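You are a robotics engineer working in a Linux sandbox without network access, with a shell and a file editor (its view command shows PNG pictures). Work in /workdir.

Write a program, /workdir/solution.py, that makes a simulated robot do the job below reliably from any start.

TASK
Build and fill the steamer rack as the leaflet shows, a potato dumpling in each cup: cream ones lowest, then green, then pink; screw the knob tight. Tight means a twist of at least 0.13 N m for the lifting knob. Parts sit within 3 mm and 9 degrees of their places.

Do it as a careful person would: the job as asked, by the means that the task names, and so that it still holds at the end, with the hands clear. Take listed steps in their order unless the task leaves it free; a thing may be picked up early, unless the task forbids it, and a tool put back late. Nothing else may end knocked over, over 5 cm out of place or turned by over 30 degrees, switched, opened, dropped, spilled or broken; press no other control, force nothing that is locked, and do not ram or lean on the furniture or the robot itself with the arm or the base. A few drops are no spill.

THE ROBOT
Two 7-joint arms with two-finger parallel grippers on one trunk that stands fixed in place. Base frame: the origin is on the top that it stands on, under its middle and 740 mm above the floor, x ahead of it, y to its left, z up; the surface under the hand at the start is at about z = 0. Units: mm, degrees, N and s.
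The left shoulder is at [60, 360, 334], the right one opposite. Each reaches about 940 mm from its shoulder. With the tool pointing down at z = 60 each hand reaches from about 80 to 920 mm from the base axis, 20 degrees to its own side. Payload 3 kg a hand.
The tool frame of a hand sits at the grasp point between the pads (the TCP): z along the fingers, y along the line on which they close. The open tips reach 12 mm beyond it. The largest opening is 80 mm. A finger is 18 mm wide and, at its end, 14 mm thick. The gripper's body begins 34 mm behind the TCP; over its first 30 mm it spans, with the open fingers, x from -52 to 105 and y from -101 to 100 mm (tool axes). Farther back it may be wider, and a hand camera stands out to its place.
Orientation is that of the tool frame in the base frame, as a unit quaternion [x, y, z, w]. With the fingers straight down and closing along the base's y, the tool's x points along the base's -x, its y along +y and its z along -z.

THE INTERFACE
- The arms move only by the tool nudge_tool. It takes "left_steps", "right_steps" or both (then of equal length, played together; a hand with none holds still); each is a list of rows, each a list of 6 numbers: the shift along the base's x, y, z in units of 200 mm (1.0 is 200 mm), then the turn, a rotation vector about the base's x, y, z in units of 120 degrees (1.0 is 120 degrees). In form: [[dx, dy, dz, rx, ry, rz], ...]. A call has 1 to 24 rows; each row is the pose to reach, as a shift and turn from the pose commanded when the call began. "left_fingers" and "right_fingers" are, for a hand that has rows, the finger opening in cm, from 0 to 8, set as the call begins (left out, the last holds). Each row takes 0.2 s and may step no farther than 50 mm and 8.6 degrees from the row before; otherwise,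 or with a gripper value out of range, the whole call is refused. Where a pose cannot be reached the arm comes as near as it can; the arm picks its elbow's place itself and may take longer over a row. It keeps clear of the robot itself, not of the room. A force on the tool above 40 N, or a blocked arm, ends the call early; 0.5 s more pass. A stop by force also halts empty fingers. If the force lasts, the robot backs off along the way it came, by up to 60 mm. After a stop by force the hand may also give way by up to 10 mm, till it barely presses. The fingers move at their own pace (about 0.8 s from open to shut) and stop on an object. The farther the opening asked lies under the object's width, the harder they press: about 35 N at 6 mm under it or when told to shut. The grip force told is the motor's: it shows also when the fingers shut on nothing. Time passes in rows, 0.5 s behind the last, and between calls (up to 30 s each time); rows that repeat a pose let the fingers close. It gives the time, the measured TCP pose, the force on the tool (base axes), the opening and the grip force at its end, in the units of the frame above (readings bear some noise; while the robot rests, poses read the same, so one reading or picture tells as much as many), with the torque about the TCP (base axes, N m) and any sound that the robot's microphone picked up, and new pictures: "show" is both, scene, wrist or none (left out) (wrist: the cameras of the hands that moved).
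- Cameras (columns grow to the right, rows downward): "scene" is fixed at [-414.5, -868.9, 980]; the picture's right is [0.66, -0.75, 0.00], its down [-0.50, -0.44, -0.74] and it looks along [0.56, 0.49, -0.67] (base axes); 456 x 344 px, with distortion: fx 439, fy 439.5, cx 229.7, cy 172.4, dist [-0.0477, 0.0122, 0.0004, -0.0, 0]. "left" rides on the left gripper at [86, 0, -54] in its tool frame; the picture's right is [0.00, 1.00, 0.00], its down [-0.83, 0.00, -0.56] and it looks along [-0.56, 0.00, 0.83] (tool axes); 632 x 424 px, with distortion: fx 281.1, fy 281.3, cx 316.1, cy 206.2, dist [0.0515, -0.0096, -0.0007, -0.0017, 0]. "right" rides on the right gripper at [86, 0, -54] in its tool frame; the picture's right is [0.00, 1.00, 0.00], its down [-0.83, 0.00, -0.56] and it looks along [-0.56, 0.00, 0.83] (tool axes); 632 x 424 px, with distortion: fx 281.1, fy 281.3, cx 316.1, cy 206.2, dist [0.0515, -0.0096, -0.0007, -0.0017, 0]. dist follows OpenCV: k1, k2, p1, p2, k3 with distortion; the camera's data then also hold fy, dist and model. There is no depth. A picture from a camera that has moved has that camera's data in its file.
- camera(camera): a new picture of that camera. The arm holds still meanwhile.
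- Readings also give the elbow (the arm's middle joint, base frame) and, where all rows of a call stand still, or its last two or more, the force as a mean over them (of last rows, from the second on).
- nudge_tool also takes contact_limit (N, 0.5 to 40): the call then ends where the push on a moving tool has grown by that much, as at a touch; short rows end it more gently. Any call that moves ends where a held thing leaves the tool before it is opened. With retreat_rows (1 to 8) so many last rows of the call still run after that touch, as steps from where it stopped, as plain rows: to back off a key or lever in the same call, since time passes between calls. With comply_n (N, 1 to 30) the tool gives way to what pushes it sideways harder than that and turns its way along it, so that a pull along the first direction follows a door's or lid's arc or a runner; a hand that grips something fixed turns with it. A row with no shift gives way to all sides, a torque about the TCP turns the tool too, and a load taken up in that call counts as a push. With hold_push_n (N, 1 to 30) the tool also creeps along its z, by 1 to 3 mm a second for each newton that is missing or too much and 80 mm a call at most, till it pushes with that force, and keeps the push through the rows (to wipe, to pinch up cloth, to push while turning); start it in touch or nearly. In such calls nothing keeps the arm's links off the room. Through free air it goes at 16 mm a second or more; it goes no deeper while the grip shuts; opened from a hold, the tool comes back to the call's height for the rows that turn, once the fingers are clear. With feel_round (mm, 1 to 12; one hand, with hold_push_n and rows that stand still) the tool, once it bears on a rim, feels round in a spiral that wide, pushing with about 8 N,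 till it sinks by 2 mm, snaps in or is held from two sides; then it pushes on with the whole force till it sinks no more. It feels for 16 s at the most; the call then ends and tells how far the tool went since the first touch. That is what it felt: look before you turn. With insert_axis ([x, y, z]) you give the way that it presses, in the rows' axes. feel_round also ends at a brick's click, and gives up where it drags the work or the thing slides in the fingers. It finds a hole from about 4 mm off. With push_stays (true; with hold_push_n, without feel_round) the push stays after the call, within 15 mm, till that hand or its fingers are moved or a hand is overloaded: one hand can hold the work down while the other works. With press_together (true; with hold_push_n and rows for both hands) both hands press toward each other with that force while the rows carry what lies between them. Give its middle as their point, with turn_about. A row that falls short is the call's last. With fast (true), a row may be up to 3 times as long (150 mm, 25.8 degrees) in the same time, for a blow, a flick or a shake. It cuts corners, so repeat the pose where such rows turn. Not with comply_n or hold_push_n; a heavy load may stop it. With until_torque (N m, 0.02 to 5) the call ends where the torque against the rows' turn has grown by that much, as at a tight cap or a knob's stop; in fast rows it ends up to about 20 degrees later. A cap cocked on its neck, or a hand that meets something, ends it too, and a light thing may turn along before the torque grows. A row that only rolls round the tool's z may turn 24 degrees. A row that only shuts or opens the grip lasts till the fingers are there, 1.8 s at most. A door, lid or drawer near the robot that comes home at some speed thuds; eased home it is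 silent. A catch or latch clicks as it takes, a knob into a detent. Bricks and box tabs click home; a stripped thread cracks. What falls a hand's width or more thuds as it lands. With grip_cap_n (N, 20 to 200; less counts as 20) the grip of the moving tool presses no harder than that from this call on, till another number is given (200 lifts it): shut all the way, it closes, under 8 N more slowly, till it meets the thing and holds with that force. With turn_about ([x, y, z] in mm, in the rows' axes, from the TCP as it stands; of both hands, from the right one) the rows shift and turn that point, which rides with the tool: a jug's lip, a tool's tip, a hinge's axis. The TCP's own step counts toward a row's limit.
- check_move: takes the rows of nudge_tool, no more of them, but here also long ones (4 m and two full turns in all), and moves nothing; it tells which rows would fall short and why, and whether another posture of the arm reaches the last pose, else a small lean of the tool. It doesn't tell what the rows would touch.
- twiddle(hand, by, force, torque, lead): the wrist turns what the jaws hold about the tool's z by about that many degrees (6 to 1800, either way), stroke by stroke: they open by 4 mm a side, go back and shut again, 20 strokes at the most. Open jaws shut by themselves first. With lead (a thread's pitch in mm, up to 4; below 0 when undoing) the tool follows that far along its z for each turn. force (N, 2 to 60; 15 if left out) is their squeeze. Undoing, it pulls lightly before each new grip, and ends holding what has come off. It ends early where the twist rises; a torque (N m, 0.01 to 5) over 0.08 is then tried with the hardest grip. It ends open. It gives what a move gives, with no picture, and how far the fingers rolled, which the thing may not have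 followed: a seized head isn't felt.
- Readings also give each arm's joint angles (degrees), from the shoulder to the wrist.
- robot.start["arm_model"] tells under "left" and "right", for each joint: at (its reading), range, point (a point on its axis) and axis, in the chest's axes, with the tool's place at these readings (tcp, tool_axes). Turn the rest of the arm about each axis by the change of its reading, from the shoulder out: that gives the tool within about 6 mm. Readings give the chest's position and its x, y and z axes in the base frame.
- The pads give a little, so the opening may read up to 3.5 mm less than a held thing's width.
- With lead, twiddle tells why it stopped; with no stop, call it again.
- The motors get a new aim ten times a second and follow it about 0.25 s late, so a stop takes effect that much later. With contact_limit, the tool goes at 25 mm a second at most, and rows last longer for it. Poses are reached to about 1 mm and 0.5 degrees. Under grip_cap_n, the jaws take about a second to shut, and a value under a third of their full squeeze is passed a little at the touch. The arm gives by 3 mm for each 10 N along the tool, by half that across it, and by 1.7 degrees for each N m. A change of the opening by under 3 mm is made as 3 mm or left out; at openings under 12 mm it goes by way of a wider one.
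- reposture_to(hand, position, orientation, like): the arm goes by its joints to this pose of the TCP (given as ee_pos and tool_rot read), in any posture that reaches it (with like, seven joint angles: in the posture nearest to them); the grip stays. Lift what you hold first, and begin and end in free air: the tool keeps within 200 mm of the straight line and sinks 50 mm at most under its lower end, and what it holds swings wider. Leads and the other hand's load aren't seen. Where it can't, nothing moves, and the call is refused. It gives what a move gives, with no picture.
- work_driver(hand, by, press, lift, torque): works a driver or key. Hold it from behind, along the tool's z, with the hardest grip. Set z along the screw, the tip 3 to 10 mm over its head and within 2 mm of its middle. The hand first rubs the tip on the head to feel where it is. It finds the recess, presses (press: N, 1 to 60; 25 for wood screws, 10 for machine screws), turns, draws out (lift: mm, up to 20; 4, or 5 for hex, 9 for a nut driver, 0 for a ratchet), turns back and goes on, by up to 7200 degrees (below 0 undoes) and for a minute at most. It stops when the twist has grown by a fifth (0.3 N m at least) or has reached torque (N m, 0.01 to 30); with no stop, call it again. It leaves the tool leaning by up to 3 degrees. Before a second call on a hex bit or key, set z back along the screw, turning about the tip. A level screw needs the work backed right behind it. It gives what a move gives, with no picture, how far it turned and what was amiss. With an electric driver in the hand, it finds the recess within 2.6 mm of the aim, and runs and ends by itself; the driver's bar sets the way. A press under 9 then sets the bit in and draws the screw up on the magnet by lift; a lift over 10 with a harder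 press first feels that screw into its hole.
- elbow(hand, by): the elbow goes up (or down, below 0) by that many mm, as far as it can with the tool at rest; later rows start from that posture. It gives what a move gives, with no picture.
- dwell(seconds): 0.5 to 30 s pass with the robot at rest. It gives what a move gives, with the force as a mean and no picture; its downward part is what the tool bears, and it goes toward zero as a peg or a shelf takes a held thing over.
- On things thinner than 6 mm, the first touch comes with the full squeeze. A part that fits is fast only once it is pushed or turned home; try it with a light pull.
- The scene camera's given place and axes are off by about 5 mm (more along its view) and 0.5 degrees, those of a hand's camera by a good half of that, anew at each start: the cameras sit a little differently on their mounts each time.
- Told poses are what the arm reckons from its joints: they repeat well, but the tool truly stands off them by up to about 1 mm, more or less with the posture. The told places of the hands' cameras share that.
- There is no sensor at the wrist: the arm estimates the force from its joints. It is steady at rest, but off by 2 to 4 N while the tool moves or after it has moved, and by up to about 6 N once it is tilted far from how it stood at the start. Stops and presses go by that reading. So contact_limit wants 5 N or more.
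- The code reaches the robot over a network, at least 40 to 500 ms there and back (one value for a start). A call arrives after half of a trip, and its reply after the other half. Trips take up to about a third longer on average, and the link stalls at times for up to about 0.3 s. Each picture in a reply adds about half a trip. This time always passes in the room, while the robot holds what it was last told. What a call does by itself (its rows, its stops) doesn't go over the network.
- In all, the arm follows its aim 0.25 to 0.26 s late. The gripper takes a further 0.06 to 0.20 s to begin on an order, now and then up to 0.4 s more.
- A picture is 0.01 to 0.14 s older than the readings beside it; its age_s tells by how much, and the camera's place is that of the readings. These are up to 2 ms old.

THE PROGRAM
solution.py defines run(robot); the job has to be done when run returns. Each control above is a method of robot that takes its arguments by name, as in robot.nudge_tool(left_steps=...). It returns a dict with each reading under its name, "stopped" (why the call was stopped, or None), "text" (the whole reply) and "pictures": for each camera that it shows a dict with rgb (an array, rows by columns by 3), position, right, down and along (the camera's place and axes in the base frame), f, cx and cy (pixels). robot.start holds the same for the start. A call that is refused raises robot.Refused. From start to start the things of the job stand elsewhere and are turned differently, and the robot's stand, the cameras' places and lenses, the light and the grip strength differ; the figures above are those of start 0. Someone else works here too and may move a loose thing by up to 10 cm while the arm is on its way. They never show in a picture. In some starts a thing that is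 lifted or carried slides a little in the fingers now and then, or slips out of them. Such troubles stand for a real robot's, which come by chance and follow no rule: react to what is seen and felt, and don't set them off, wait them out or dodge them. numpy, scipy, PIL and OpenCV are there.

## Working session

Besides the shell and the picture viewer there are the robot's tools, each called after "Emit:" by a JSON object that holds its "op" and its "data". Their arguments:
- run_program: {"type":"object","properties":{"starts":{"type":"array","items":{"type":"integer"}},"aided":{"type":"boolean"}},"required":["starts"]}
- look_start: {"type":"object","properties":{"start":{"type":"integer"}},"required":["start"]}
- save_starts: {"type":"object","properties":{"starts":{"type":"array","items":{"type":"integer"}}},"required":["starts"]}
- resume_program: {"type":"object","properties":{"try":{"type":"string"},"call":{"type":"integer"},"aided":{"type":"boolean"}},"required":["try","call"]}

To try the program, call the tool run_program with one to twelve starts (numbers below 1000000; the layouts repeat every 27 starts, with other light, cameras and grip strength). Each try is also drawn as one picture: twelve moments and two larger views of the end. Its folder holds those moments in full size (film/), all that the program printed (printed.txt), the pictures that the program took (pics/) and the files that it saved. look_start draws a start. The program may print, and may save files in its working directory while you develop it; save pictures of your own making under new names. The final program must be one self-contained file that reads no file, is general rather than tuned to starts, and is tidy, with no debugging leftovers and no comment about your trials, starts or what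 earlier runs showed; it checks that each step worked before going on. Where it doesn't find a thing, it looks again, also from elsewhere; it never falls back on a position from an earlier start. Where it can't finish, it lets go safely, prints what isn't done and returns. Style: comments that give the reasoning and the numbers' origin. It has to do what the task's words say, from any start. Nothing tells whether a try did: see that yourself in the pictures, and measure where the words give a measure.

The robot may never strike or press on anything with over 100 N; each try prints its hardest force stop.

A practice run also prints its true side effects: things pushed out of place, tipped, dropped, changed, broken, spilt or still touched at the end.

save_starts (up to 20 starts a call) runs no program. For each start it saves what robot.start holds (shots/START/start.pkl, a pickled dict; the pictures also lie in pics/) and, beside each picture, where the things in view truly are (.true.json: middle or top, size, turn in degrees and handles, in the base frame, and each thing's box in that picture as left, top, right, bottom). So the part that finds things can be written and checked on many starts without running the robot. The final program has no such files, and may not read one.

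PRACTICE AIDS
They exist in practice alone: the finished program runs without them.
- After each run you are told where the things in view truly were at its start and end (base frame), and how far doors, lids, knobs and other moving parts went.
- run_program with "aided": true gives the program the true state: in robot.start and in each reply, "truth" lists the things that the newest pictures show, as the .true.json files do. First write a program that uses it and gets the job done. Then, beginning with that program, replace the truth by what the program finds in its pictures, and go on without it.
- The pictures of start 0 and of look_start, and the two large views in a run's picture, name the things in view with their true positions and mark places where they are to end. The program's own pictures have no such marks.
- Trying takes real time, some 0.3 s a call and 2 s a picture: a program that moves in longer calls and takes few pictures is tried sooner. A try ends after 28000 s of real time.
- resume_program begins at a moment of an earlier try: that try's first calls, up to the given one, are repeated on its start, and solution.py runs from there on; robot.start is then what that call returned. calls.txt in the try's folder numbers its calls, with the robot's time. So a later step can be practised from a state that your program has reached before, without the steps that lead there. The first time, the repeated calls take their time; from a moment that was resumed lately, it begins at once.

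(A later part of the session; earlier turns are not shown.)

```bash
cd /workdir; cat src/30_find.py | tail -n +331
```

```text
        return None
    # Its ends are where the table shows again behind that line.
    back, edge = best
    along, inside = np.arange(-600, 600, 5.0), edge[len(edge) // 2]
    probes = inside + 25 * back + along[:, None] * np.cross(UP, back)
    bare = np.any([look_up(not_table(view, table), view.project(probes)) < 0.5 for view in views], 0)
    ends = along[bare & (along < 0)].max(initial=-600), along[bare & (along > 0)].min(initial=600)
    return inside + np.mean(ends) * np.cross(UP, back), back, np.ptp(ends) / 2


CUPS = CUP_AT * heading(np.arange(4) * 90.0 + 45)
CUP_DOTS = np.vstack([[0, 0, 0], ring(8.0, 0, 4), ring(15.2, 0, 12)])
TRAY_DOTS = (CUPS[:, None] + CUP_DOTS).reshape(-1, 3) + DOT_Z * UP


def find_dots(view, origin, axes):
    """The perforations round a tray's guessed pose, as points in the plane of its dots."""
    step = 0.4
    grey, points = view.flat(view.grey, origin + axes[:, 2] * DOT_Z, 100, step, axes)
    smooth = blur(grey, 1.0 / step)
    xx, yy, xy = (cv2.Sobel(smooth, -1, *order, scale=0.25 / step ** 2)
                  for order in ((2, 0), (0, 2), (1, 1)))
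    # A dot curves up in every direction; an edge or a groove does not.
    dip = np.nan_to_num((xx + yy) / 2 - np.hypot((xx - yy) / 2, xy))
    top = (dip >= cv2.dilate(dip, np.ones((9, 9)))) & (dip > 0.03)
    i, j = np.nonzero(top[1:-1, 1:-1])
    i, j = i + 1, j + 1
    bowl = np.nan_to_num(xx + yy)
    di = vertex(bowl[i - 1, j], bowl[i, j], bowl[i + 1, j])
    dj = vertex(bowl[i, j - 1], bowl[i, j], bowl[i, j + 1])
    dots = points[i, j] + step * (di[:, None] * axes[:, 0] + dj[:, None] * axes[:, 1])
    return dots[view.sees(dots)] if len(dots) else dots


def cup_centres(dots):
    """The dots that have four others evenly round them and a ring of more beyond."""
    if len(dots) < 17:
        return np.zeros((0, 3))
    distance, index = cKDTree(dots).query(dots, 17)
    inner = distance[:, 1:5].mean(1)
    lopsided = np.linalg.norm(dots[index[:, 1:5]].mean(1) - dots, axis=1)
    outer = (abs(distance[:, 5:] / inner[:, None] - 1.9) < 0.25).sum(1)
    return dots[(abs(inner - 8) < 2) & (lopsided < 0.7) & (outer >= 8)
                & (np.ptp(distance[:, 1:5], axis=1) < 2)]


class TrayFit:
    """A tray's pose (the middle of its underside and its axes) from its perforations."""

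    def __init__(self, origin, axes):
        self.origin, self.axes = np.array(origin, float), axes
        self.model = self.pixels = np.zeros((0, 3))

    @property
    def yaw(self):
        return bearing(self.axes[:, 0])

    @property
    def tilt(self):
        return tilt_of(self.axes[:, 2])

    def solve(self, view, model, pixels, level=False):
        def placed(x):
            return self.origin + x[:3], turned(x[3:]) @ self.axes

        def misses(x):
            origin, axes = placed(x)
            stay = x[[2, 3, 4]] * (3.0 if level else 0.02)
            return np.r_[(view.project(model @ axes.T + origin) - pixels).ravel(), stay]

        self.origin, self.axes = placed(least_squares(misses, np.zeros(6), loss="soft_l1",
                                                      f_scale=0.5).x)

    def refine(self, view, level=False):
        """From a pose that is right within 3 mm; tells how many dots agree."""
        for tolerance in (3.2, 1.5, 0.7):
            dots = find_dots(view, self.origin, self.axes)
            if len(dots) < 10:
                return 0
            distance, index = cKDTree(dots).query(TRAY_DOTS @ self.axes.T + self.origin)
            near = distance < tolerance
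            if near.sum() < 10:
                return 0
            self.model, self.pixels = TRAY_DOTS[near], view.project(dots[index[near]])
            self.solve(view, self.model, self.pixels, level)
            # The 17 dots of one cup are too close together to tell the tilt.
            level = near.sum() < 22
        return len(self.model)


def fit_tray(view, origin, axes, least=24):
    """The tray within some 20 mm and 20 degrees of tilt of this pose, or None.
    One empty cup has to show whole, and at least so many dots in all."""
    dots = find_dots(view, origin, axes)
    likely = [centre for centre in cup_centres(dots)
              if abs(np.hypot(*((centre - origin) @ axes)[:2]) - CUP_AT) < 24][:5]
    # A dot near a cup's rim may pass for a cup's middle, so fewer of them are tried too.
    for centres in (np.array(some) for count in (4, 3, 2, 1) for some in combinations(likely, count)):
        # A cup's four inner dots lie along the tray's axes; the tray looks the same every 90 degrees.
        inner = dots[cKDTree(dots).query(centres, 5)[1][:, 1:]] - centres[:, None]
        turn = spin(np.angle(np.exp(4j * np.radians(bearing(inner @ axes))).sum(), deg=True) / 4)
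        which = cKDTree(CUPS @ turn.T).query((centres - origin) @ axes)[1]
        if len(set(which)) < len(which):
            continue
        model = CUPS[which] + DOT_Z * UP
        tray = TrayFit(np.mean(centres - model @ (axes @ turn).T, axis=0), axes @ turn)
        if len(centres) > 1:
            tray.solve(view, model, view.project(centres))
        if tray.refine(view, level=len(centres) < 2) >= least:
            return tray
    return None


def fit_cup(view, middle, yaw):
    """A cup's middle, known within 3.5 mm, from the few dots that show beside a held dumpling;
    the given one if they are too few."""
    model = middle + CUP_DOTS @ spin(yaw).T + DOT_Z * UP
    shifts = (find_dots(view, middle, np.eye(3))[:, None] - model).reshape(-1, 3)
    shifts = shifts[np.linalg.norm(shifts, axis=1) < 3.5]
    agree = max(np.linalg.norm(shifts[:, None] - shifts, axis=2) < 0.6, key=np.sum, default=[])
    say('   low dots', np.sum(agree), shifts[agree].mean(0) if np.sum(agree) else None)
    return middle + shifts[agree].mean(0) if np.sum(agree) >= 3 else middle


def calibrate(views, trays, mount):
    """The camera's mount that makes several views of one tray on the table agree."""
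    first = trays[0]
    quarters = [np.round((t.yaw - first.yaw) / 90) * 90 for t in trays]

    def misses(x):
        out = []
        for k, (view, tray) in enumerate(zip(views, trays)):
            # The arm's own pose is good to some 0.3 mm and 0.05 degrees from view to view.
            slack = x[10 + 6 * k:16 + 6 * k]
            view.remount(x[:6] + slack)
            points = tray.model @ spin(x[9] + quarters[k]).T + x[6:9]
            out += [(view.project(points) - tray.pixels).ravel() / 0.2,
                    slack / [0.3, 0.3, 0.3, 0.05, 0.05, 0.05]]
        return np.concatenate(out + [[x[8] / 0.5]])

    start = np.r_[mount, first.origin[:2], 0, first.yaw, np.zeros(6 * len(views))]
    fit = least_squares(misses, start, loss="soft_l1")
    for view in views:
        view.remount(fit.x[:6])
    return fit.x[:6], np.abs(fit.x[10:].reshape(-1, 6)[:, :3]).max()


def fit_square(views, centre, outlines, play):
    """Centre and yaw of concentric level squares, given as (half side, height), whose edges
    show best within `play` of this point; and how much they stand out from other yaws."""
    step, half = 0.1, 12.0
    sides = np.repeat(np.arange(4) * 90.0, 9)
    along = np.tile(np.linspace(-0.85, 0.85, 9), 4)[:, None]
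    slopes = [(size, np.dstack(np.gradient(blur(np.nan_to_num(
        view.flat(view.light, at_height(centre, z), half, step)[0]), 2.0))))
              for size, z in outlines for view in views]

    def strength(shifts, yaw):
        normals, total = heading(yaw + sides)[:, :2], 0
        for size, slope in slopes:
            edge = size * (normals + along * heading(yaw + sides + 90)[:, :2])
            at = (shifts[:, None] + edge + half) / step
            across = (look_up(slope, at[..., ::-1], 0) * normals).sum(-1)
            rooted = np.sign(across) * np.sqrt(abs(across))
            total = total + abs(rooted.reshape(len(shifts), 4, -1).mean(2)).sum(1)
        return total

    grid = np.stack(np.meshgrid(*[np.linspace(-1, 1, 9)] * 2), -1).reshape(-1, 2)
    shift, yaws, typical = np.zeros(2), np.arange(0, 90, 2.0), None
    for span in (play, play / 4):
        scores = np.array([strength(shift + span * grid, yaw) for yaw in yaws])
        turn, place = np.unravel_index(scores.argmax(), scores.shape)
        shift, yaw = shift + span * grid[place], yaws[turn]
        typical, yaws = typical or np.median(scores.max(1)), yaw + np.arange(-3, 3.1, 0.2)
    return centre + at_height(shift, 0), yaw, scores.max() / typical


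def fit_rings(view, centre, radii, play):
    """Centre of concentric level circles whose edges show best within `play` of this point,
    whatever lies behind them; and how much they stand out. Their size tells their height."""
    step = max(radii) / 80
    half = 1.2 * max(radii) + play
    flat = blur(np.nan_to_num(view.flat(view.log, centre, half, step)[0]), 1.5)
    slopes, normals = np.gradient(flat, axis=(0, 1)), ring(1, 0, 60)[:, :2]

    def strength(shifts, size):
        total = 0
        for radius in radii:
            at = (shifts[:, None] + size * radius * normals + half)[..., ::-1] / step
            across = sum(look_up(slopes[k], at, 0) * normals[:, k, None] for k in (0, 1))
            total = total + np.sqrt(np.linalg.norm(across, axis=2)).mean(1)
        return total

    grid = np.stack(np.meshgrid(*[np.linspace(-1, 1, 21)] * 2), -1).reshape(-1, 2)
    shift, size, typical = np.zeros(2), 1.0, None
    for span, growth in ((play, 0.08), (play / 8, 0.02)):
        sizes = size + growth * np.linspace(-1, 1, 11)
        scores = np.array([strength(shift + span * grid, s) for s in sizes])
        which, place = np.unravel_index(scores.argmax(), scores.shape)
        shift, size, typical = shift + span * grid[place], sizes[which], typical or np.median(scores)
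    return view.eye + (centre + at_height(shift, 0) - view.eye) / size, scores.max() / typical


def fit_hole(view, centre):
    """Centre and yaw of the dark square hole near this point of a hub's top, or None."""
    grey, points = view.flat(view.grey, centre, 26, 0.4)
    inner, outer = ring_mean(grey, 0, 5 / 0.4)[0], ring_mean(grey, 8.5 / 0.4, 11.5 / 0.4)[0]
    for k in peaks(outer - inner, 0.3, 20)[:2]:
        place, yaw, clearness = fit_square([view], points[k], [(HOLE_HALF, centre[2])], 2.4)
        if clearness > 1.15:
            return place, yaw
    return None


def find_studs(view, guess, reach):
    """Where the stud's face may be, within reach of the guess: a light disc in a dark chamfer."""
    step = 0.2
    grey, points = view.flat(view.grey, at_height(guess, POST_TOP), reach + 3, step)
    face, known = ring_mean(grey, 0, 1.5 / step)
    smooth = blur(grey, 1.0)
    chamfer = np.sort([np.roll(smooth, np.round(d[:2] / step).astype(int), (0, 1))
                       for d in ring(2.45, 0, 16)], axis=0)[10]
    found = []
    for k in peaks(np.where(known > 0.95, face - chamfer, 0), 0.03, 3 / step)[:8]:
        centre, radius, share = fit_circle(view, -view.light, points[k], STUD_FACE_R, 0.9)
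        if share > 0.5 and abs(radius - STUD_FACE_R) < 0.4 and apart(centre, guess) < reach:
            found.append(centre)
    return found


def post_edges(yaw, lowest):
    """The edges of the post's top as pairs of ends. The square's chamfer is 1.4 mm wide and
    2.5 mm high; long edges come in halves, since what lies behind them may change."""
    squares = [ring(half * np.sqrt(2), z, 4) @ spin(yaw + 45).T for half, z in (
        (POST_HALF, lowest), (POST_HALF, POST_SHOULDER - 1), (POST_HALF - 1.4, POST_SHOULDER + 1.5))]
    long = [squares[:2]] + [(square, np.roll(square, 1, 0)) for square in squares[1:]]
    halves = [(end, (a + b) / 2) for a, b in long for end in (a, b)]
    face = ring(STUD_FACE_R, POST_TOP, 8)
    return np.vstack([np.stack(pair, 1)
                      for pair in halves + [squares[1:], (face, np.roll(face, 1, 0))]])


def post_strength(view, centres, yaws, lowest):
    """For each yaw and centre, how well the post's edges show."""
    du, dv = np.gradient(blur(view.log, 1.0), axis=(1, 0))
    scores = []
    for yaw in yaws:
        edges = post_edges(yaw, lowest)
        middles, eye = edges.mean(1), view.eye - centres.mean(0)
        sight = (middles + np.linspace(0.02, 0.5, 49)[:, None, None] * (eye - middles)) @ spin(yaw)
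        x, y, z = np.moveaxis(abs(sight), 2, 0)
        hidden = (((np.maximum(x, y) < POST_HALF - 0.2) & (z < POST_SHOULDER - 1))
                  | ((np.hypot(x, y) < 3.3) & (z < POST_TOP - 1))).any(0)
        a, b = np.moveaxis(view.project(centres[:, None, None] + edges[~hidden]), 2, 0)
        way = (b - a) / np.linalg.norm(b - a, axis=2, keepdims=True)
        across = np.mean([look_up(du, uv, 0) * way[..., 1:] - look_up(dv, uv, 0) * way[..., :1]
                          for uv in np.linspace(a, b, 11)[1::2]], axis=0)
        scores.append(np.sqrt(np.linalg.norm(across, axis=2)).mean(1))
    return np.array(scores)


def fit_post(views, guess, seat):
    """Place and yaw of the post within 8 mm of the guess, from views of its top from several
    sides, or None. Only the true post is seen in the same place from two of them."""
    centre, yaws = at_height(guess, 0), np.arange(0, 90, 5.0)
    for span, count in ((8.0, 33), (0.5, 11)):
        steps = np.linspace(-span, span, count)
        centres = centre + np.stack(np.meshgrid(steps, steps, [0]), -1).reshape(-1, 3)
        scores = np.array([post_strength(view, centres, yaws, max(seat + 2, 140)) for view in views])
        turn, place = np.unravel_index(scores.sum(0).argmax(), scores.shape[1:])
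        centre, yaw = centres[place], yaws[turn]
        alone = np.linalg.norm(centres[scores[:, turn].argmax(1)] - centre, axis=1)
        if np.sum(alone < 0.8) < 2:
            return None
        yaws = yaw + np.arange(-3, 3.1, 0.5)
    # The long, clear edges that face a camera give the truest yaw.
    along = np.linspace(-3.6, 3.6, 15)
    for _ in range(2):
        slants = []
        for view, side in product(views, yaw + np.arange(4) * 90):
            if abs(wrap(bearing(view.eye - centre) - side)) < 68:
                edge = (at_height(centre, POST_SHOULDER - 1) + (POST_HALF - 0.1) * heading(side)
                        + along[:, None] * heading(side + 90))
                found, met = edge_points(view, -view.light, edge, heading(np.full(15, side)), 0.9)
                if met.sum() > 11:
                    slants.append(-np.polyfit(along[met], (found - centre) @ heading(side), 1)[0])
        yaw += np.degrees(np.median(slants)) if slants else 0
    return centre, yaw
```

```bash
cd /workdir; cat src/40_room.py src/50_hand.py src/60_parts.py
```

```text
# ---------------------------------------------------------------- the arm in the room

def finger_boxes(opening):
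    """Both fingers as boxes (low and high corner) in the tool's frame: tip, slant, root."""
    boxes = []
    for x, y0, y1, z0, z1 in ((9, 0, 15, -7, 12), (10, 8, 21, -16, -7), (10.5, 11, 27, -36, -16)):
        for side in (1, -1):
            ys = sorted([side * (opening / 2 + y0), side * (opening / 2 + y1)])
            boxes.append([[-x, ys[0], z0], [x, ys[1], z1]])
    return np.array(boxes, float)


def box_corners(low, high):
    return np.where(np.indices((2, 2, 2)).reshape(3, -1).T, high, low)


def prism(outline, y0, y1, step):
    """Points on the mantle of a prism along the tool's y with this outline in x and z."""
    corners = np.array(outline, float)
    rim = np.vstack([np.linspace(a, b, int(np.linalg.norm(b - a) / step) + 1, endpoint=False)
                     for a, b in zip(corners, np.roll(corners, -1, 0))])
    return np.array([[x, y, z] for x, z in rim
                     for y in np.linspace(y0, y1, int((y1 - y0) / step) + 2)])


# The hand's body in the tool's frame, measured in pictures of it.
HAND_BODY = np.vstack([
    prism([(23, -34), (32, -60), (32, -75), (-32, -75), (-32, -60), (-23, -34)], -101, 101, 7),
    prism([(33, -85), (33, -160), (-33, -160), (-33, -85)], -95, 95, 12),
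    prism([(-25, -44), (-25, -84), (-52, -84), (-52, -44)], -16, 16, 7),
    prism([(73, -63), (91.5, -50), (104.5, -69), (86, -82)], -13, 13, 6),
    prism([(31, -84), (73, -66), (80, -76), (31, -94)], -6, 6, 7),
    *[ring(46, z, 36) for z in range(-107, -170, -10)]])


def depth_below(points, pitch):
    """How far these points of the tool's frame reach below the TCP at this pitch."""
    return -(points @ axes_of(pose(UP, 0, pitch))[2]).min()


def hand_points(opening):
    fingers = [prism([(low[0], low[2]), (high[0], low[2]), (high[0], high[2]), (low[0], high[2])],
                     low[1], high[1], 6.5) for low, high in finger_boxes(opening)]
    return np.vstack(fingers + [HAND_BODY])


SHOULDER = np.array([60.0, -360.0, 334.0])
LAST_JOINT = np.radians(np.arange(-204, 115, 4.0))


def posture(poses):
    """For each pose: degrees left to the nearest joint limit, the elbow, the wrist, and the
    wrist's axis towards the forearm's side piece.

    The links' lengths and the limits are those of robot.start["arm_model"]. For each angle
    of the last joint the rest follows in closed form; the arm likes its elbow high."""
    def dot(a, b):
        return (a * b).sum(-1)

    x, y, z = (axes_of(poses)[:, None, :, k] for k in range(3))
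    crank = np.sin(LAST_JOINT)[:, None] * y - np.cos(LAST_JOINT)[:, None] * x
    wrist = poses[:, None, :3] - 207 * z - 88 * crank
    span = wrist - SHOULDER
    a, b = 316 * 384 - 82.5 ** 2, 82.5 * (316 + 384)
    with np.errstate(invalid="ignore"):
        q4 = np.arctan2(b, a) + np.arccos((dot(span, span) - 316 ** 2 - 384 ** 2 - 2 * 82.5 ** 2)
                                          / (2 * np.hypot(a, b)))
        along = 316 * np.cos(q4) + 82.5 * np.sin(q4) + 384
        aside = 82.5 * np.cos(q4) - 316 * np.sin(q4) - 82.5
        q6 = (np.arctan2(dot(span, crank), dot(span, z)) % (2 * np.pi)
              - np.arccos(along / np.hypot(dot(span, z), dot(span, crank))))
        forearm = np.cos(q6)[..., None] * z + np.sin(q6)[..., None] * crank
        offset = (span - along[..., None] * forearm) / aside[..., None]
        q2 = np.arccos(np.cos(q4) * forearm[..., 2] - np.sin(q4) * offset[..., 2])
        q5 = np.arccos(np.clip(dot(np.cross(forearm, offset), np.cross(crank, z)), -1, 1))
    q2, q4, q5, q6 = np.degrees([q2, q4, q5, q6])
    slack = np.nan_to_num(np.min([99 - q2, 174 - q4, 164 - q5, q6 + 33, 179 - q6], 0), nan=-90)
    elbow = np.nan_to_num(wrist - 384 * forearm + 82.5 * offset)
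    rows, best = np.arange(len(poses)), (elbow[..., 2] + 40 * np.minimum(slack, 6)).argmax(1)
    # A limit that is only avoided by swinging the elbow far down counts as reached.
    sunk = elbow[..., 2].max(1) - elbow[rows, best, 2]
    # With the hand bent back past the forearm's line, the wrist may flip to its other side.
    straight = (np.nan_to_num(q6[rows, best]) + 12) / 2
    spare = np.min([slack[rows, best], (110 - sunk) / 10, straight], 0)
    # The last joint's range, as a yaw from the direction in which the arm reaches.
    turn = poses[:, 3] - bearing(poses[:, :3] - SHOULDER)
    return (np.min([spare, turn + 115, 195 - turn], 0), elbow[rows, best], wrist[rows, best],
            np.cross(crank, z)[rows, best])


class Room:
    """What the arm has to miss: upright columns (x, y, radius, top), the leaning leaflet and
    the back wall. As nothing overhangs, a clear pose can be reached and left straight from above."""

    def __init__(self, columns, leaflet, shunned=()):
        # The bases of both arms, and the foot and the pole of the mast between them.
        robot = [[60, -360, 85, 400], [60, 360, 95, 700], [0, 0, 85, 125], [-10, 0, 30, 900]]
        self.columns = np.array([*robot, *columns], float)
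        self.leaflet, self.shunned = leaflet, shunned

    def gap(self, points, enough, own_base=True):
        """Each point's distance from the nearest obstacle but the table, up to `enough`."""
        gap = np.minimum(BACK_WALL - points[:, 0], float(enough))
        low, high = points.min(0) - enough, points.max(0) + enough
        for x, y, radius, top in self.columns[0 if own_base else 1:]:
            if top > low[2] and low[0] - radius < x < high[0] + radius \
                    and low[1] - radius < y < high[1] + radius:
                side, over = np.hypot(points[:, 0] - x, points[:, 1] - y) - radius, points[:, 2] - top
                gap = np.minimum(gap, np.where((side > 0) & (over > 0), np.hypot(side, over),
                                               np.maximum(side, over)))
        if self.leaflet is not None:
            # It leans back by 30 degrees or more and is under 300 mm high.
            middle, back, half = self.leaflet
            behind, along = (points - middle) @ back, (points - middle) @ np.cross(UP, back)
            gap = np.minimum(gap, np.max([0.5 * points[:, 2] - 0.87 * behind, abs(along) - half,
                                          points[:, 2] - 300], 0))
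        return gap

    def outlines(self):
        """Each obstacle as points round it, as far as it lies under a surveying camera."""
        for x, y, radius, top in self.columns:
            yield np.vstack([ring(radius + 2, z, 24) for z in (0, min(top, 250))]) + [x, y, 0]
        if self.leaflet is not None:
            middle, back, half = self.leaflet
            yield np.array([middle + behind * back + side * (half + 6) * np.cross(UP, back) + z * UP
                            for behind, z in ((-6, 0), (150, 260), (250, 0)) for side in (1, -1)])

    def clearance(self, poses, points, enough=12.0):
        """For each pose, the least gap of these points of the tool's frame and of the forearm;
        far below zero where the arm does not reach."""
        out = np.full(len(poses), -99.0)
        if not len(poses):
            return out
        spare, elbows, wrists, sides = posture(poses)
        for k in np.flatnonzero(spare > 0.5):
            axes = axes_of(poses[k])
            # Wrist and forearm as balls of 62 mm; the side piece stands out to 130 mm.
            neck = poses[k, :3] - np.outer([190, 230], axes[:, 2])
            forearm = np.linspace(wrists[k], elbows[k], 9)[:5]
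            links = np.vstack([neck, forearm, forearm + 35 * sides[k], forearm + 70 * sides[k]])
            # Where the wrist is sideways is less sure than where the hand is, so its gap counts less.
            arm = (self.gap(links, 62 + 4 * enough, own_base=False).min() - 62) / 4
            out[k] = min(arm, links[:, 2].min() - 62,
                         self.gap(points @ axes.T + poses[k, :3], enough).min())
        return out


YAWS = np.arange(-170, 270, 5.0)


def poses_for(point, held, yaws, pitch):
    """The poses at these yaws that bring the tool frame's point `held` to `point`."""
    poses = np.array([pose(point, yaw, pitch) for yaw in yaws])
    poses[:, :3] -= axes_of(poses) @ held
    return poses


def best_of(poses, room, points, rise, enough=12.0):
    """The pose with the widest margin, and that margin: the lesser of the clearance in mm and
    the degrees that the joints have to spare, there and up to `rise` above it."""
    spare = np.min([posture(lifted(poses, dz))[0] for dz in np.linspace(0, rise, 4)], 0)
    clearance = np.full(len(poses), -99.0)
    clearance[spare > 0] = room.clearance(poses[spare > 0], points, enough)
    margin = np.minimum(clearance, spare)
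    # A pose like one that has failed is tried again only where nothing else will do.
    for failed in room.shunned:
        alike = (abs(poses - failed) < [20, 20, 70, 18, 8, 20]).all(1)
        margin[alike] = np.minimum(margin[alike], 2.1 + margin[alike] / 100)
    turn = poses[:, 3] - bearing(poses[:, :3] - SHOULDER)
    best = np.argmax(margin + (clearance + spare) / 8 - abs(turn - 30) / 150)
    return poses[best], margin[best]
# ---------------------------------------------------------------- moving the hand

NO_LOAD = np.zeros((0, 3))
# A pose high above everything, and the joint angles with which the arm stands there at ease.
HOME, HOME_JOINTS = pose([450, -330, 400], 20, -20), [5, -10, 0, 130, 0, 80, 0]


def steps_along(waypoints, stride):
    """Poses after the first waypoint, at most `stride` mm and 8 degrees apart."""
    steps = []
    for a, b in zip(waypoints, waypoints[1:]):
        count = max(np.linalg.norm((b - a)[:3]) / stride, np.linalg.norm((b - a)[3:]) / 8)
        steps.extend(np.linspace(a, b, int(np.ceil(count)) + 1)[1:])
    return np.array(steps or waypoints[-1:])


def rows_for(start, poses):
    """The poses as rows of nudge_tool."""
    turns = Rotation.from_matrix(axes_of(poses) @ axes_of(start).T).as_rotvec(degrees=True)
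    # Past half a revolution the turn goes on, and does not swing round the other way.
    for before, turn in zip(turns, turns[1:]):
        if np.linalg.norm(turn - before) > 180:
            turn *= 1 - 360 / np.linalg.norm(turn)
    return np.hstack([(poses[:, :3] - start[:3]) / 200, turns / 120]).tolist()


class Hand:
    """One of the hands: its moves, its grip and its camera."""

    def __init__(self, robot, side):
        self.robot, self.side = robot, side
        self.pose = np.zeros(6)
        self.note(robot.start)
        # The camera's place and rotation vector in the tool's frame; calibration corrects them.
        picture, to_tool = robot.start["pictures"][side], axes_of(self.pose).T
        axes = to_tool @ np.column_stack([picture["right"], picture["down"], picture["along"]])
        self.mount = np.r_[to_tool @ (picture["position"] - self.pose[:3]),
                           Rotation.from_matrix(axes).as_rotvec(degrees=True)]

    def note(self, reply):
        """Takes in the readings of a reply."""
        axes = Rotation.from_quat(reply[self.side + "_tool_rot"]).as_matrix()
        self.pose = pose_from(reply[self.side + "_ee_pos"], axes, self.pose[3])
        self.opening, self.grip = reply[self.side + "_width"], reply[self.side + "_grasp_force"]
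        self.force = np.array(reply[self.side + "_wrist_force"])
        self.elbow, self.joints = reply[self.side + "_elbow"], reply[self.side + "_joint angles"]
        return reply

    def nudge(self, poses, opening=None, **options):
        """One call through these poses; tells why it was stopped, if it was."""
        rows = {self.side + "_steps": rows_for(self.pose, np.array(poses))}
        if opening is not None:
            rows[self.side + "_fingers"] = float(np.clip(opening / 10, 0, 8))
        reply = self.note(self.robot.nudge_tool(**rows, **options))
        return reply["stopped"] or ("the arm touched something" if "leant" in reply["text"] else None)

    def follow(self, waypoints, stride=45.0, **options):
        """Goes through the waypoints and comes to rest; tells why it was stopped, if it was."""
        steps = steps_along([self.pose, *waypoints], stride)
        steps = np.vstack([steps, steps[-1], steps[-1]])
        # Twenty rows keep the turn of a call under half a revolution.
        for part in np.array_split(steps, int(np.ceil(len(steps) / 20))):
            stopped = self.nudge(part, **options)
            if stopped:
                return stopped
            if np.linalg.norm((part[-1] - self.pose)[:3]) > 6 or abs(part[-1] - self.pose)[3:].max() > 4:
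                return "out of reach"
        return None

    def go(self, *waypoints, **options):
        stopped = self.follow(waypoints, **options)
        if stopped:
            raise Trouble(f"a move was cut short: {stopped}")

    def shift(self, offsets, **options):
        """One call of plain shifts. Turns by tenths of a degree would only wind up the
        friction in the wrist, so fine moves leave them out."""
        return self.nudge([self.pose + np.r_[offset, 0, 0, 0] for offset in offsets], **options)

    def point(self, held):
        """Where this point of the tool's frame is now."""
        return self.pose[:3] + axes_of(self.pose) @ held

    def centre(self, held, goal, within):
        """Brings a point of the tool's frame to the goal. The joints stick and slip by
        up to a millimetre, so this takes some tries."""
        for _ in range(8):
            miss = goal - self.point(held)
            if np.hypot(*miss[:2]) < within and abs(miss[2]) < 1.0:
                break
            self.shift([0.8 * miss] * 3)

    def feel_down(self, depth, limit=6.0, stride=2.0):
        """Goes slowly down by up to `depth`; tells whether it met something."""
        count = min(int(abs(depth) / stride) + 1, 23)
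        stopped = self.shift(np.outer(np.minimum(np.arange(1, count + 2), count), -UP * depth / count),
                             contact_limit=limit)
        if stopped and "force" not in stopped and "held" not in stopped:
            raise Trouble(f"a move was cut short: {stopped}")
        return bool(stopped)

    def steady_grip(self):
        """The grip force once the fingers have settled; a single reading scatters by 0.4 N."""
        self.robot.dwell(seconds=0.5)
        return np.mean([self.note(self.robot.dwell(seconds=0.5))[self.side + "_grasp_force"]
                        for _ in range(4)])

    def fingers(self, opening):
        self.nudge([self.pose] * 3, opening=opening)

    def look(self):
        picture = self.robot.camera(camera=self.side)["pictures"][self.side]
        return View(picture, self.pose, self.mount, self.opening)

    def in_sight(self, distance):
        """The point of the tool's frame that lies this far ahead of the camera."""
        return self.mount[:3] + distance * turned(self.mount[3:])[:, 2]

    def aimed_at(self, point, distance, yaw, pitch):
        """The pose whose camera has this point in the middle of its picture."""
        return poses_for(point, self.in_sight(distance), [yaw], pitch)[0]

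    def reaches(self, waypoints):
        """Whether the arm, as it stands, can follow the waypoints without meeting itself."""
        steps = steps_along([self.pose, *waypoints], 20)
        steps = steps[np.unique(np.linspace(0, len(steps) - 1, 24).round().astype(int))]
        reply = self.robot.check_move(**{self.side + "_steps": rows_for(self.pose, steps)})
        return "fall short" not in reply["text"]

    def raise_elbow(self):
        """The elbow tends to sink sideways, which takes the wrist off the planned way."""
        if posture(self.pose[None])[1][0, 2] - self.elbow[2] > 7:
            self.note(self.robot.elbow(hand=self.side, by=300))

    def go_home(self):
        """Goes by the joints, from high above everything, to where the arm stands at ease."""
        self.note(self.robot.reposture_to(
            hand=self.side, position=HOME[:3].tolist(), like=HOME_JOINTS,
            orientation=Rotation.from_matrix(axes_of(HOME)).as_quat().tolist()))
        self.pose[3] = wrap(self.pose[3])

    def unwind(self, room):
        """The first and third joints can wind up against each other till one meets its limit."""
        if abs(self.joints[2]) > 35:
            self.travel(HOME, room)
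            self.go_home()

    def ways_to(self, goal, room, load, margin, spare):
        """Ways to the goal, the lowest first, that keep the hand and its load `margin` clear of
        everything and the joints `spare` degrees off their limits, but for the first stretch
        straight up and the last one straight down."""
        points = np.vstack([hand_points(self.opening), load])

        def is_clear(poses):
            # Above 42 mm they also miss a loose thing that has been moved unseen.
            lowest = poses[:, 2] + (axes_of(poses)[:, 2] @ points.T).min(1)
            clear = (lowest >= 42) & (posture(poses)[0] >= spare)
            clear[clear] = room.clearance(poses[clear], points, margin + 1) >= margin
            return clear

        def clear_above(q):
            poses = (lifted(q, dz) for dz in range(0, 300, 10))
            return next((above for above in poses if is_clear(above[None])[0]), None)

        def raised(q, z, out):
            return pose(at_height(q, z) + out * heading(bearing(q[:3] - SHOULDER)), *q[3:])

        first, last = clear_above(self.pose), clear_above(goal)
        if first is None or last is None:
            return
        # A bulge keeps the elbow off its limits: outward near the shoulder, inward far from it.
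        bulges = [(0, 0, 0)] + [(a * size, size, b * size) for size in (70, -70, 140, -140)
                                for a, b in ((0, 0), (1, 0), (0, 1))]
        for top, outs in product(np.arange(max(first[2], last[2]), 520, 30), bulges):
            way = [first, *(raised(q, top, out)
                            for q, out in zip((first, (first + last) / 2, last), outs)), last]
            steps = steps_along(way, 20)
            if is_clear(steps[::4]).all() and is_clear(steps).all():
                yield way

    def way_to(self, goal, room, load, onward):
        """The roomiest way that also lets the hand go `onward` straight down from the goal."""
        for margin, spare in ((15, 5), (10, 3), (6, 0.6), (3, 0.6)):
            for way in islice(self.ways_to(goal, room, load, margin, spare), 6):
                if self.reaches(way + [lifted(goal, -onward)]):
                    return way
        return None

    def travel(self, goal, room, load=NO_LOAD, onward=0.0):
        self.raise_elbow()
        way = self.way_to(goal, room, load, onward)
        if way is None:
            # The arm may be caught in an odd posture. Going by the joints sinks 50 mm at most.
            self.follow([lifted(self.pose, max(350 - self.pose[2], 0))], stride=28.0)
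            if self.pose[2] > POST_TOP + 100:
                self.go_home()
            way = self.way_to(goal, room, load, onward)
        if way is None:
            raise Trouble("there is no clear way")
        for leg in (way, [goal]) if way[-1][2] > goal[2] else (way,):
            self.go(*leg, stride=28.0 if len(load) else 45.0)
            self.raise_elbow()
# ---------------------------------------------------------------- what is where

# Each kind of thing as columns: radius and height.
SHAPES = {"tray": [(TRAY_R, CUP_TOP), (HUB_R, HUB_TOP)], "lid": [(LID_R, PLATE), (HUB_R, LID_TOP)],
          "tube": [(TUBE_R, TUBE_H)], "knob": [(KNOB_R, KNOB_H)],
          **{colour: [(DUMPLING_R, 22), (17, 26), (11, DUMPLING_H)] for colour in COLOURS}}


def body_of(kind):
    """Points on and in a thing, from its middle."""
    half = SHAPES[kind][-1][1] / 2
    outline = PROFILES.get(kind) or [(r, z - half) for r, top in SHAPES[kind] for z in (0, top)]
    return np.vstack([ring(share * radius, z, int(share * radius) + 4)
                      for share in (0.2, 0.6, 1) for radius, z in outline])


class Thing:
    """A loose part: its kind, the point under its middle where it rests, its yaw and its axis.
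    The axis of a small thing is None while it is not known whether it has fallen over."""

    def __init__(self, kind, at, yaw=0.0, axis=UP):
        self.kind, self.at, self.yaw, self.axis = kind, at, yaw, axis
        self.shifted = False

    @property
    def upright(self):
        return self.axis is not None and tilt_of(self.axis) < 1

    @property
    def on_tray(self):
        return self.kind in PROFILES and self.at[2] > BOARD_TOP + 8

    @property
    def axes(self):
        return frame_along(self.axis) @ spin(self.yaw)

    @property
    def middle(self):
        return self.at - (body_of(self.kind) @ self.axes[2]).min() * UP

    def columns(self):
        # However a small thing lies, it is within 22 mm of its middle and under 40 mm high.
        shape = SHAPES[self.kind] if self.upright else [(22, 40)]
        return [[*self.at[:2], radius, self.at[2] + top] for radius, top in shape]


class Rack:
    """The foot and what sits on its post."""

    def __init__(self):
        self.post, self.yaw = None, 0.0
        self.parts = []
        # The top tray: its turn from the post's yaw and which of its cups are filled.
        self.twist, self.filled = 0.0, set()
        self.tight = False

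    @property
    def seat(self):
        """The height at which the next part comes to rest."""
        return COLLAR_TOP + sum(SHAPES[kind][-1][1] for kind in self.parts)

    @property
    def floor(self):
        """The height of the top tray's underside."""
        return COLLAR_TOP + STOREY * (self.parts.count("tray") - 1)

    @property
    def colour(self):
        """The colour that belongs on the top tray."""
        return COLOURS[self.parts.count("tray") - 1]

    @property
    def next(self):
        """The kind of thing that the leaflet asks for next; None when all is done."""
        if self.parts[-1:] == ["tube"] and len(self.filled) < 4:
            return self.colour
        return None if self.tight else (STACK + ["twist"])[len(self.parts)]

    @property
    def rims(self):
        """Radius and height of the disc that is the rack's outline from above, and of the
        next one, which may be on already."""
        rims = {"top": (TRAY_R, self.floor + PLATE) if self.parts else (FOOT_R, FOOT_RIM)}
        return {**rims, "next": (TRAY_R, self.seat + PLATE)} if self.next == "tray" else rims

    def lacks(self, kind):
        """How many things of this kind have yet to go onto the rack."""
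        if kind not in COLOURS:
            return STACK.count(kind) - self.parts.count(kind)
        ahead = COLOURS.index(kind) + 1 - self.parts.count("tray")
        return 4 - len(self.filled) if ahead == 0 else 4 * (ahead > 0)

    def stands_well(self, leeway):
        """Whether all four cups can be filled. A cup that points at the shoulder cannot, so
        a face of the post has to; and nearer than 340 mm the elbow is at its end."""
        return (abs(apart(self.post, SHOULDER) - 380) < 40 * leeway
                and abs(wrap(self.yaw - bearing(self.post - SHOULDER), 90)) < 10 * leeway)

    def cups(self):
        return at_height(self.post, self.floor) + CUPS @ spin(self.yaw + self.twist).T

    def move_to(self, post, yaw):
        self.post, self.yaw = post, self.yaw + wrap(yaw - self.yaw, 90)

    def columns(self, rims=True):
        middle = list(self.post[:2])
        corners = self.post + ring(POST_HALF, 0, 4) @ spin(self.yaw + 45).T
        columns = [middle + [3, POST_TOP], middle + [POST_HALF, POST_SHOULDER + 1],
                   middle + [HUB_R, self.seat], middle + [FOOT_R, FOOT_RIM + 6],
                   *[[*corner[:2], 2.1, POST_SHOULDER + 1] for corner in corners]]
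        if self.parts:
            columns.append(middle + [TRAY_R, self.floor + (CUP_TOP if rims else PLATE)])
            for cup in self.cups()[sorted(self.filled)]:
                columns += Thing(COLOURS[0], cup + (PLATE + 1) * UP).columns()
        if "lid" in self.parts:
            columns.append(middle + [LID_R, LID_RIM])
        if "knob" in self.parts:
            columns.append(middle + [KNOB_R, POST_TOP + KNOB_H])
        return columns


class Hold:
    """How a part sits in the hand: the middle of its underside and its axes in the tool's frame."""

    def __init__(self, thing, tcp, tool_axes, at, axes):
        self.thing = thing
        self.at, self.axes = tool_axes.T @ (at - tcp), tool_axes.T @ axes

    @property
    def middle(self):
        return self.at + self.axes[:, 2] * SHAPES[self.thing.kind][-1][1] / 2

    def seen_from(self, view):
        """The part's place and axes in the room when this picture was taken."""
        return view.tcp + view.tool_axes @ self.at, view.tool_axes @ self.axes

    def carry(self, point, part_yaw, yaw_near):
        """The hand's pose that has the part level at this point and yaw."""
        axes = spin(part_yaw) @ self.axes.T
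        return pose_from(point - axes @ self.at, axes, yaw_near)

    def poses(self, point, part_yaws):
        """All such poses, also those that differ by a full turn of the wrist."""
        poses = np.array([self.carry(point, part_yaw, near) for part_yaw in part_yaws
                          for near in (0, 110)])
        return np.unique(poses.round(3), axis=0)

    def points(self):
        return body_of(self.thing.kind) @ self.axes.T + self.middle


def name_of(kind):
    return kind + " dumpling" if kind in COLOURS else kind.replace("twist", "knob's tightening")
```

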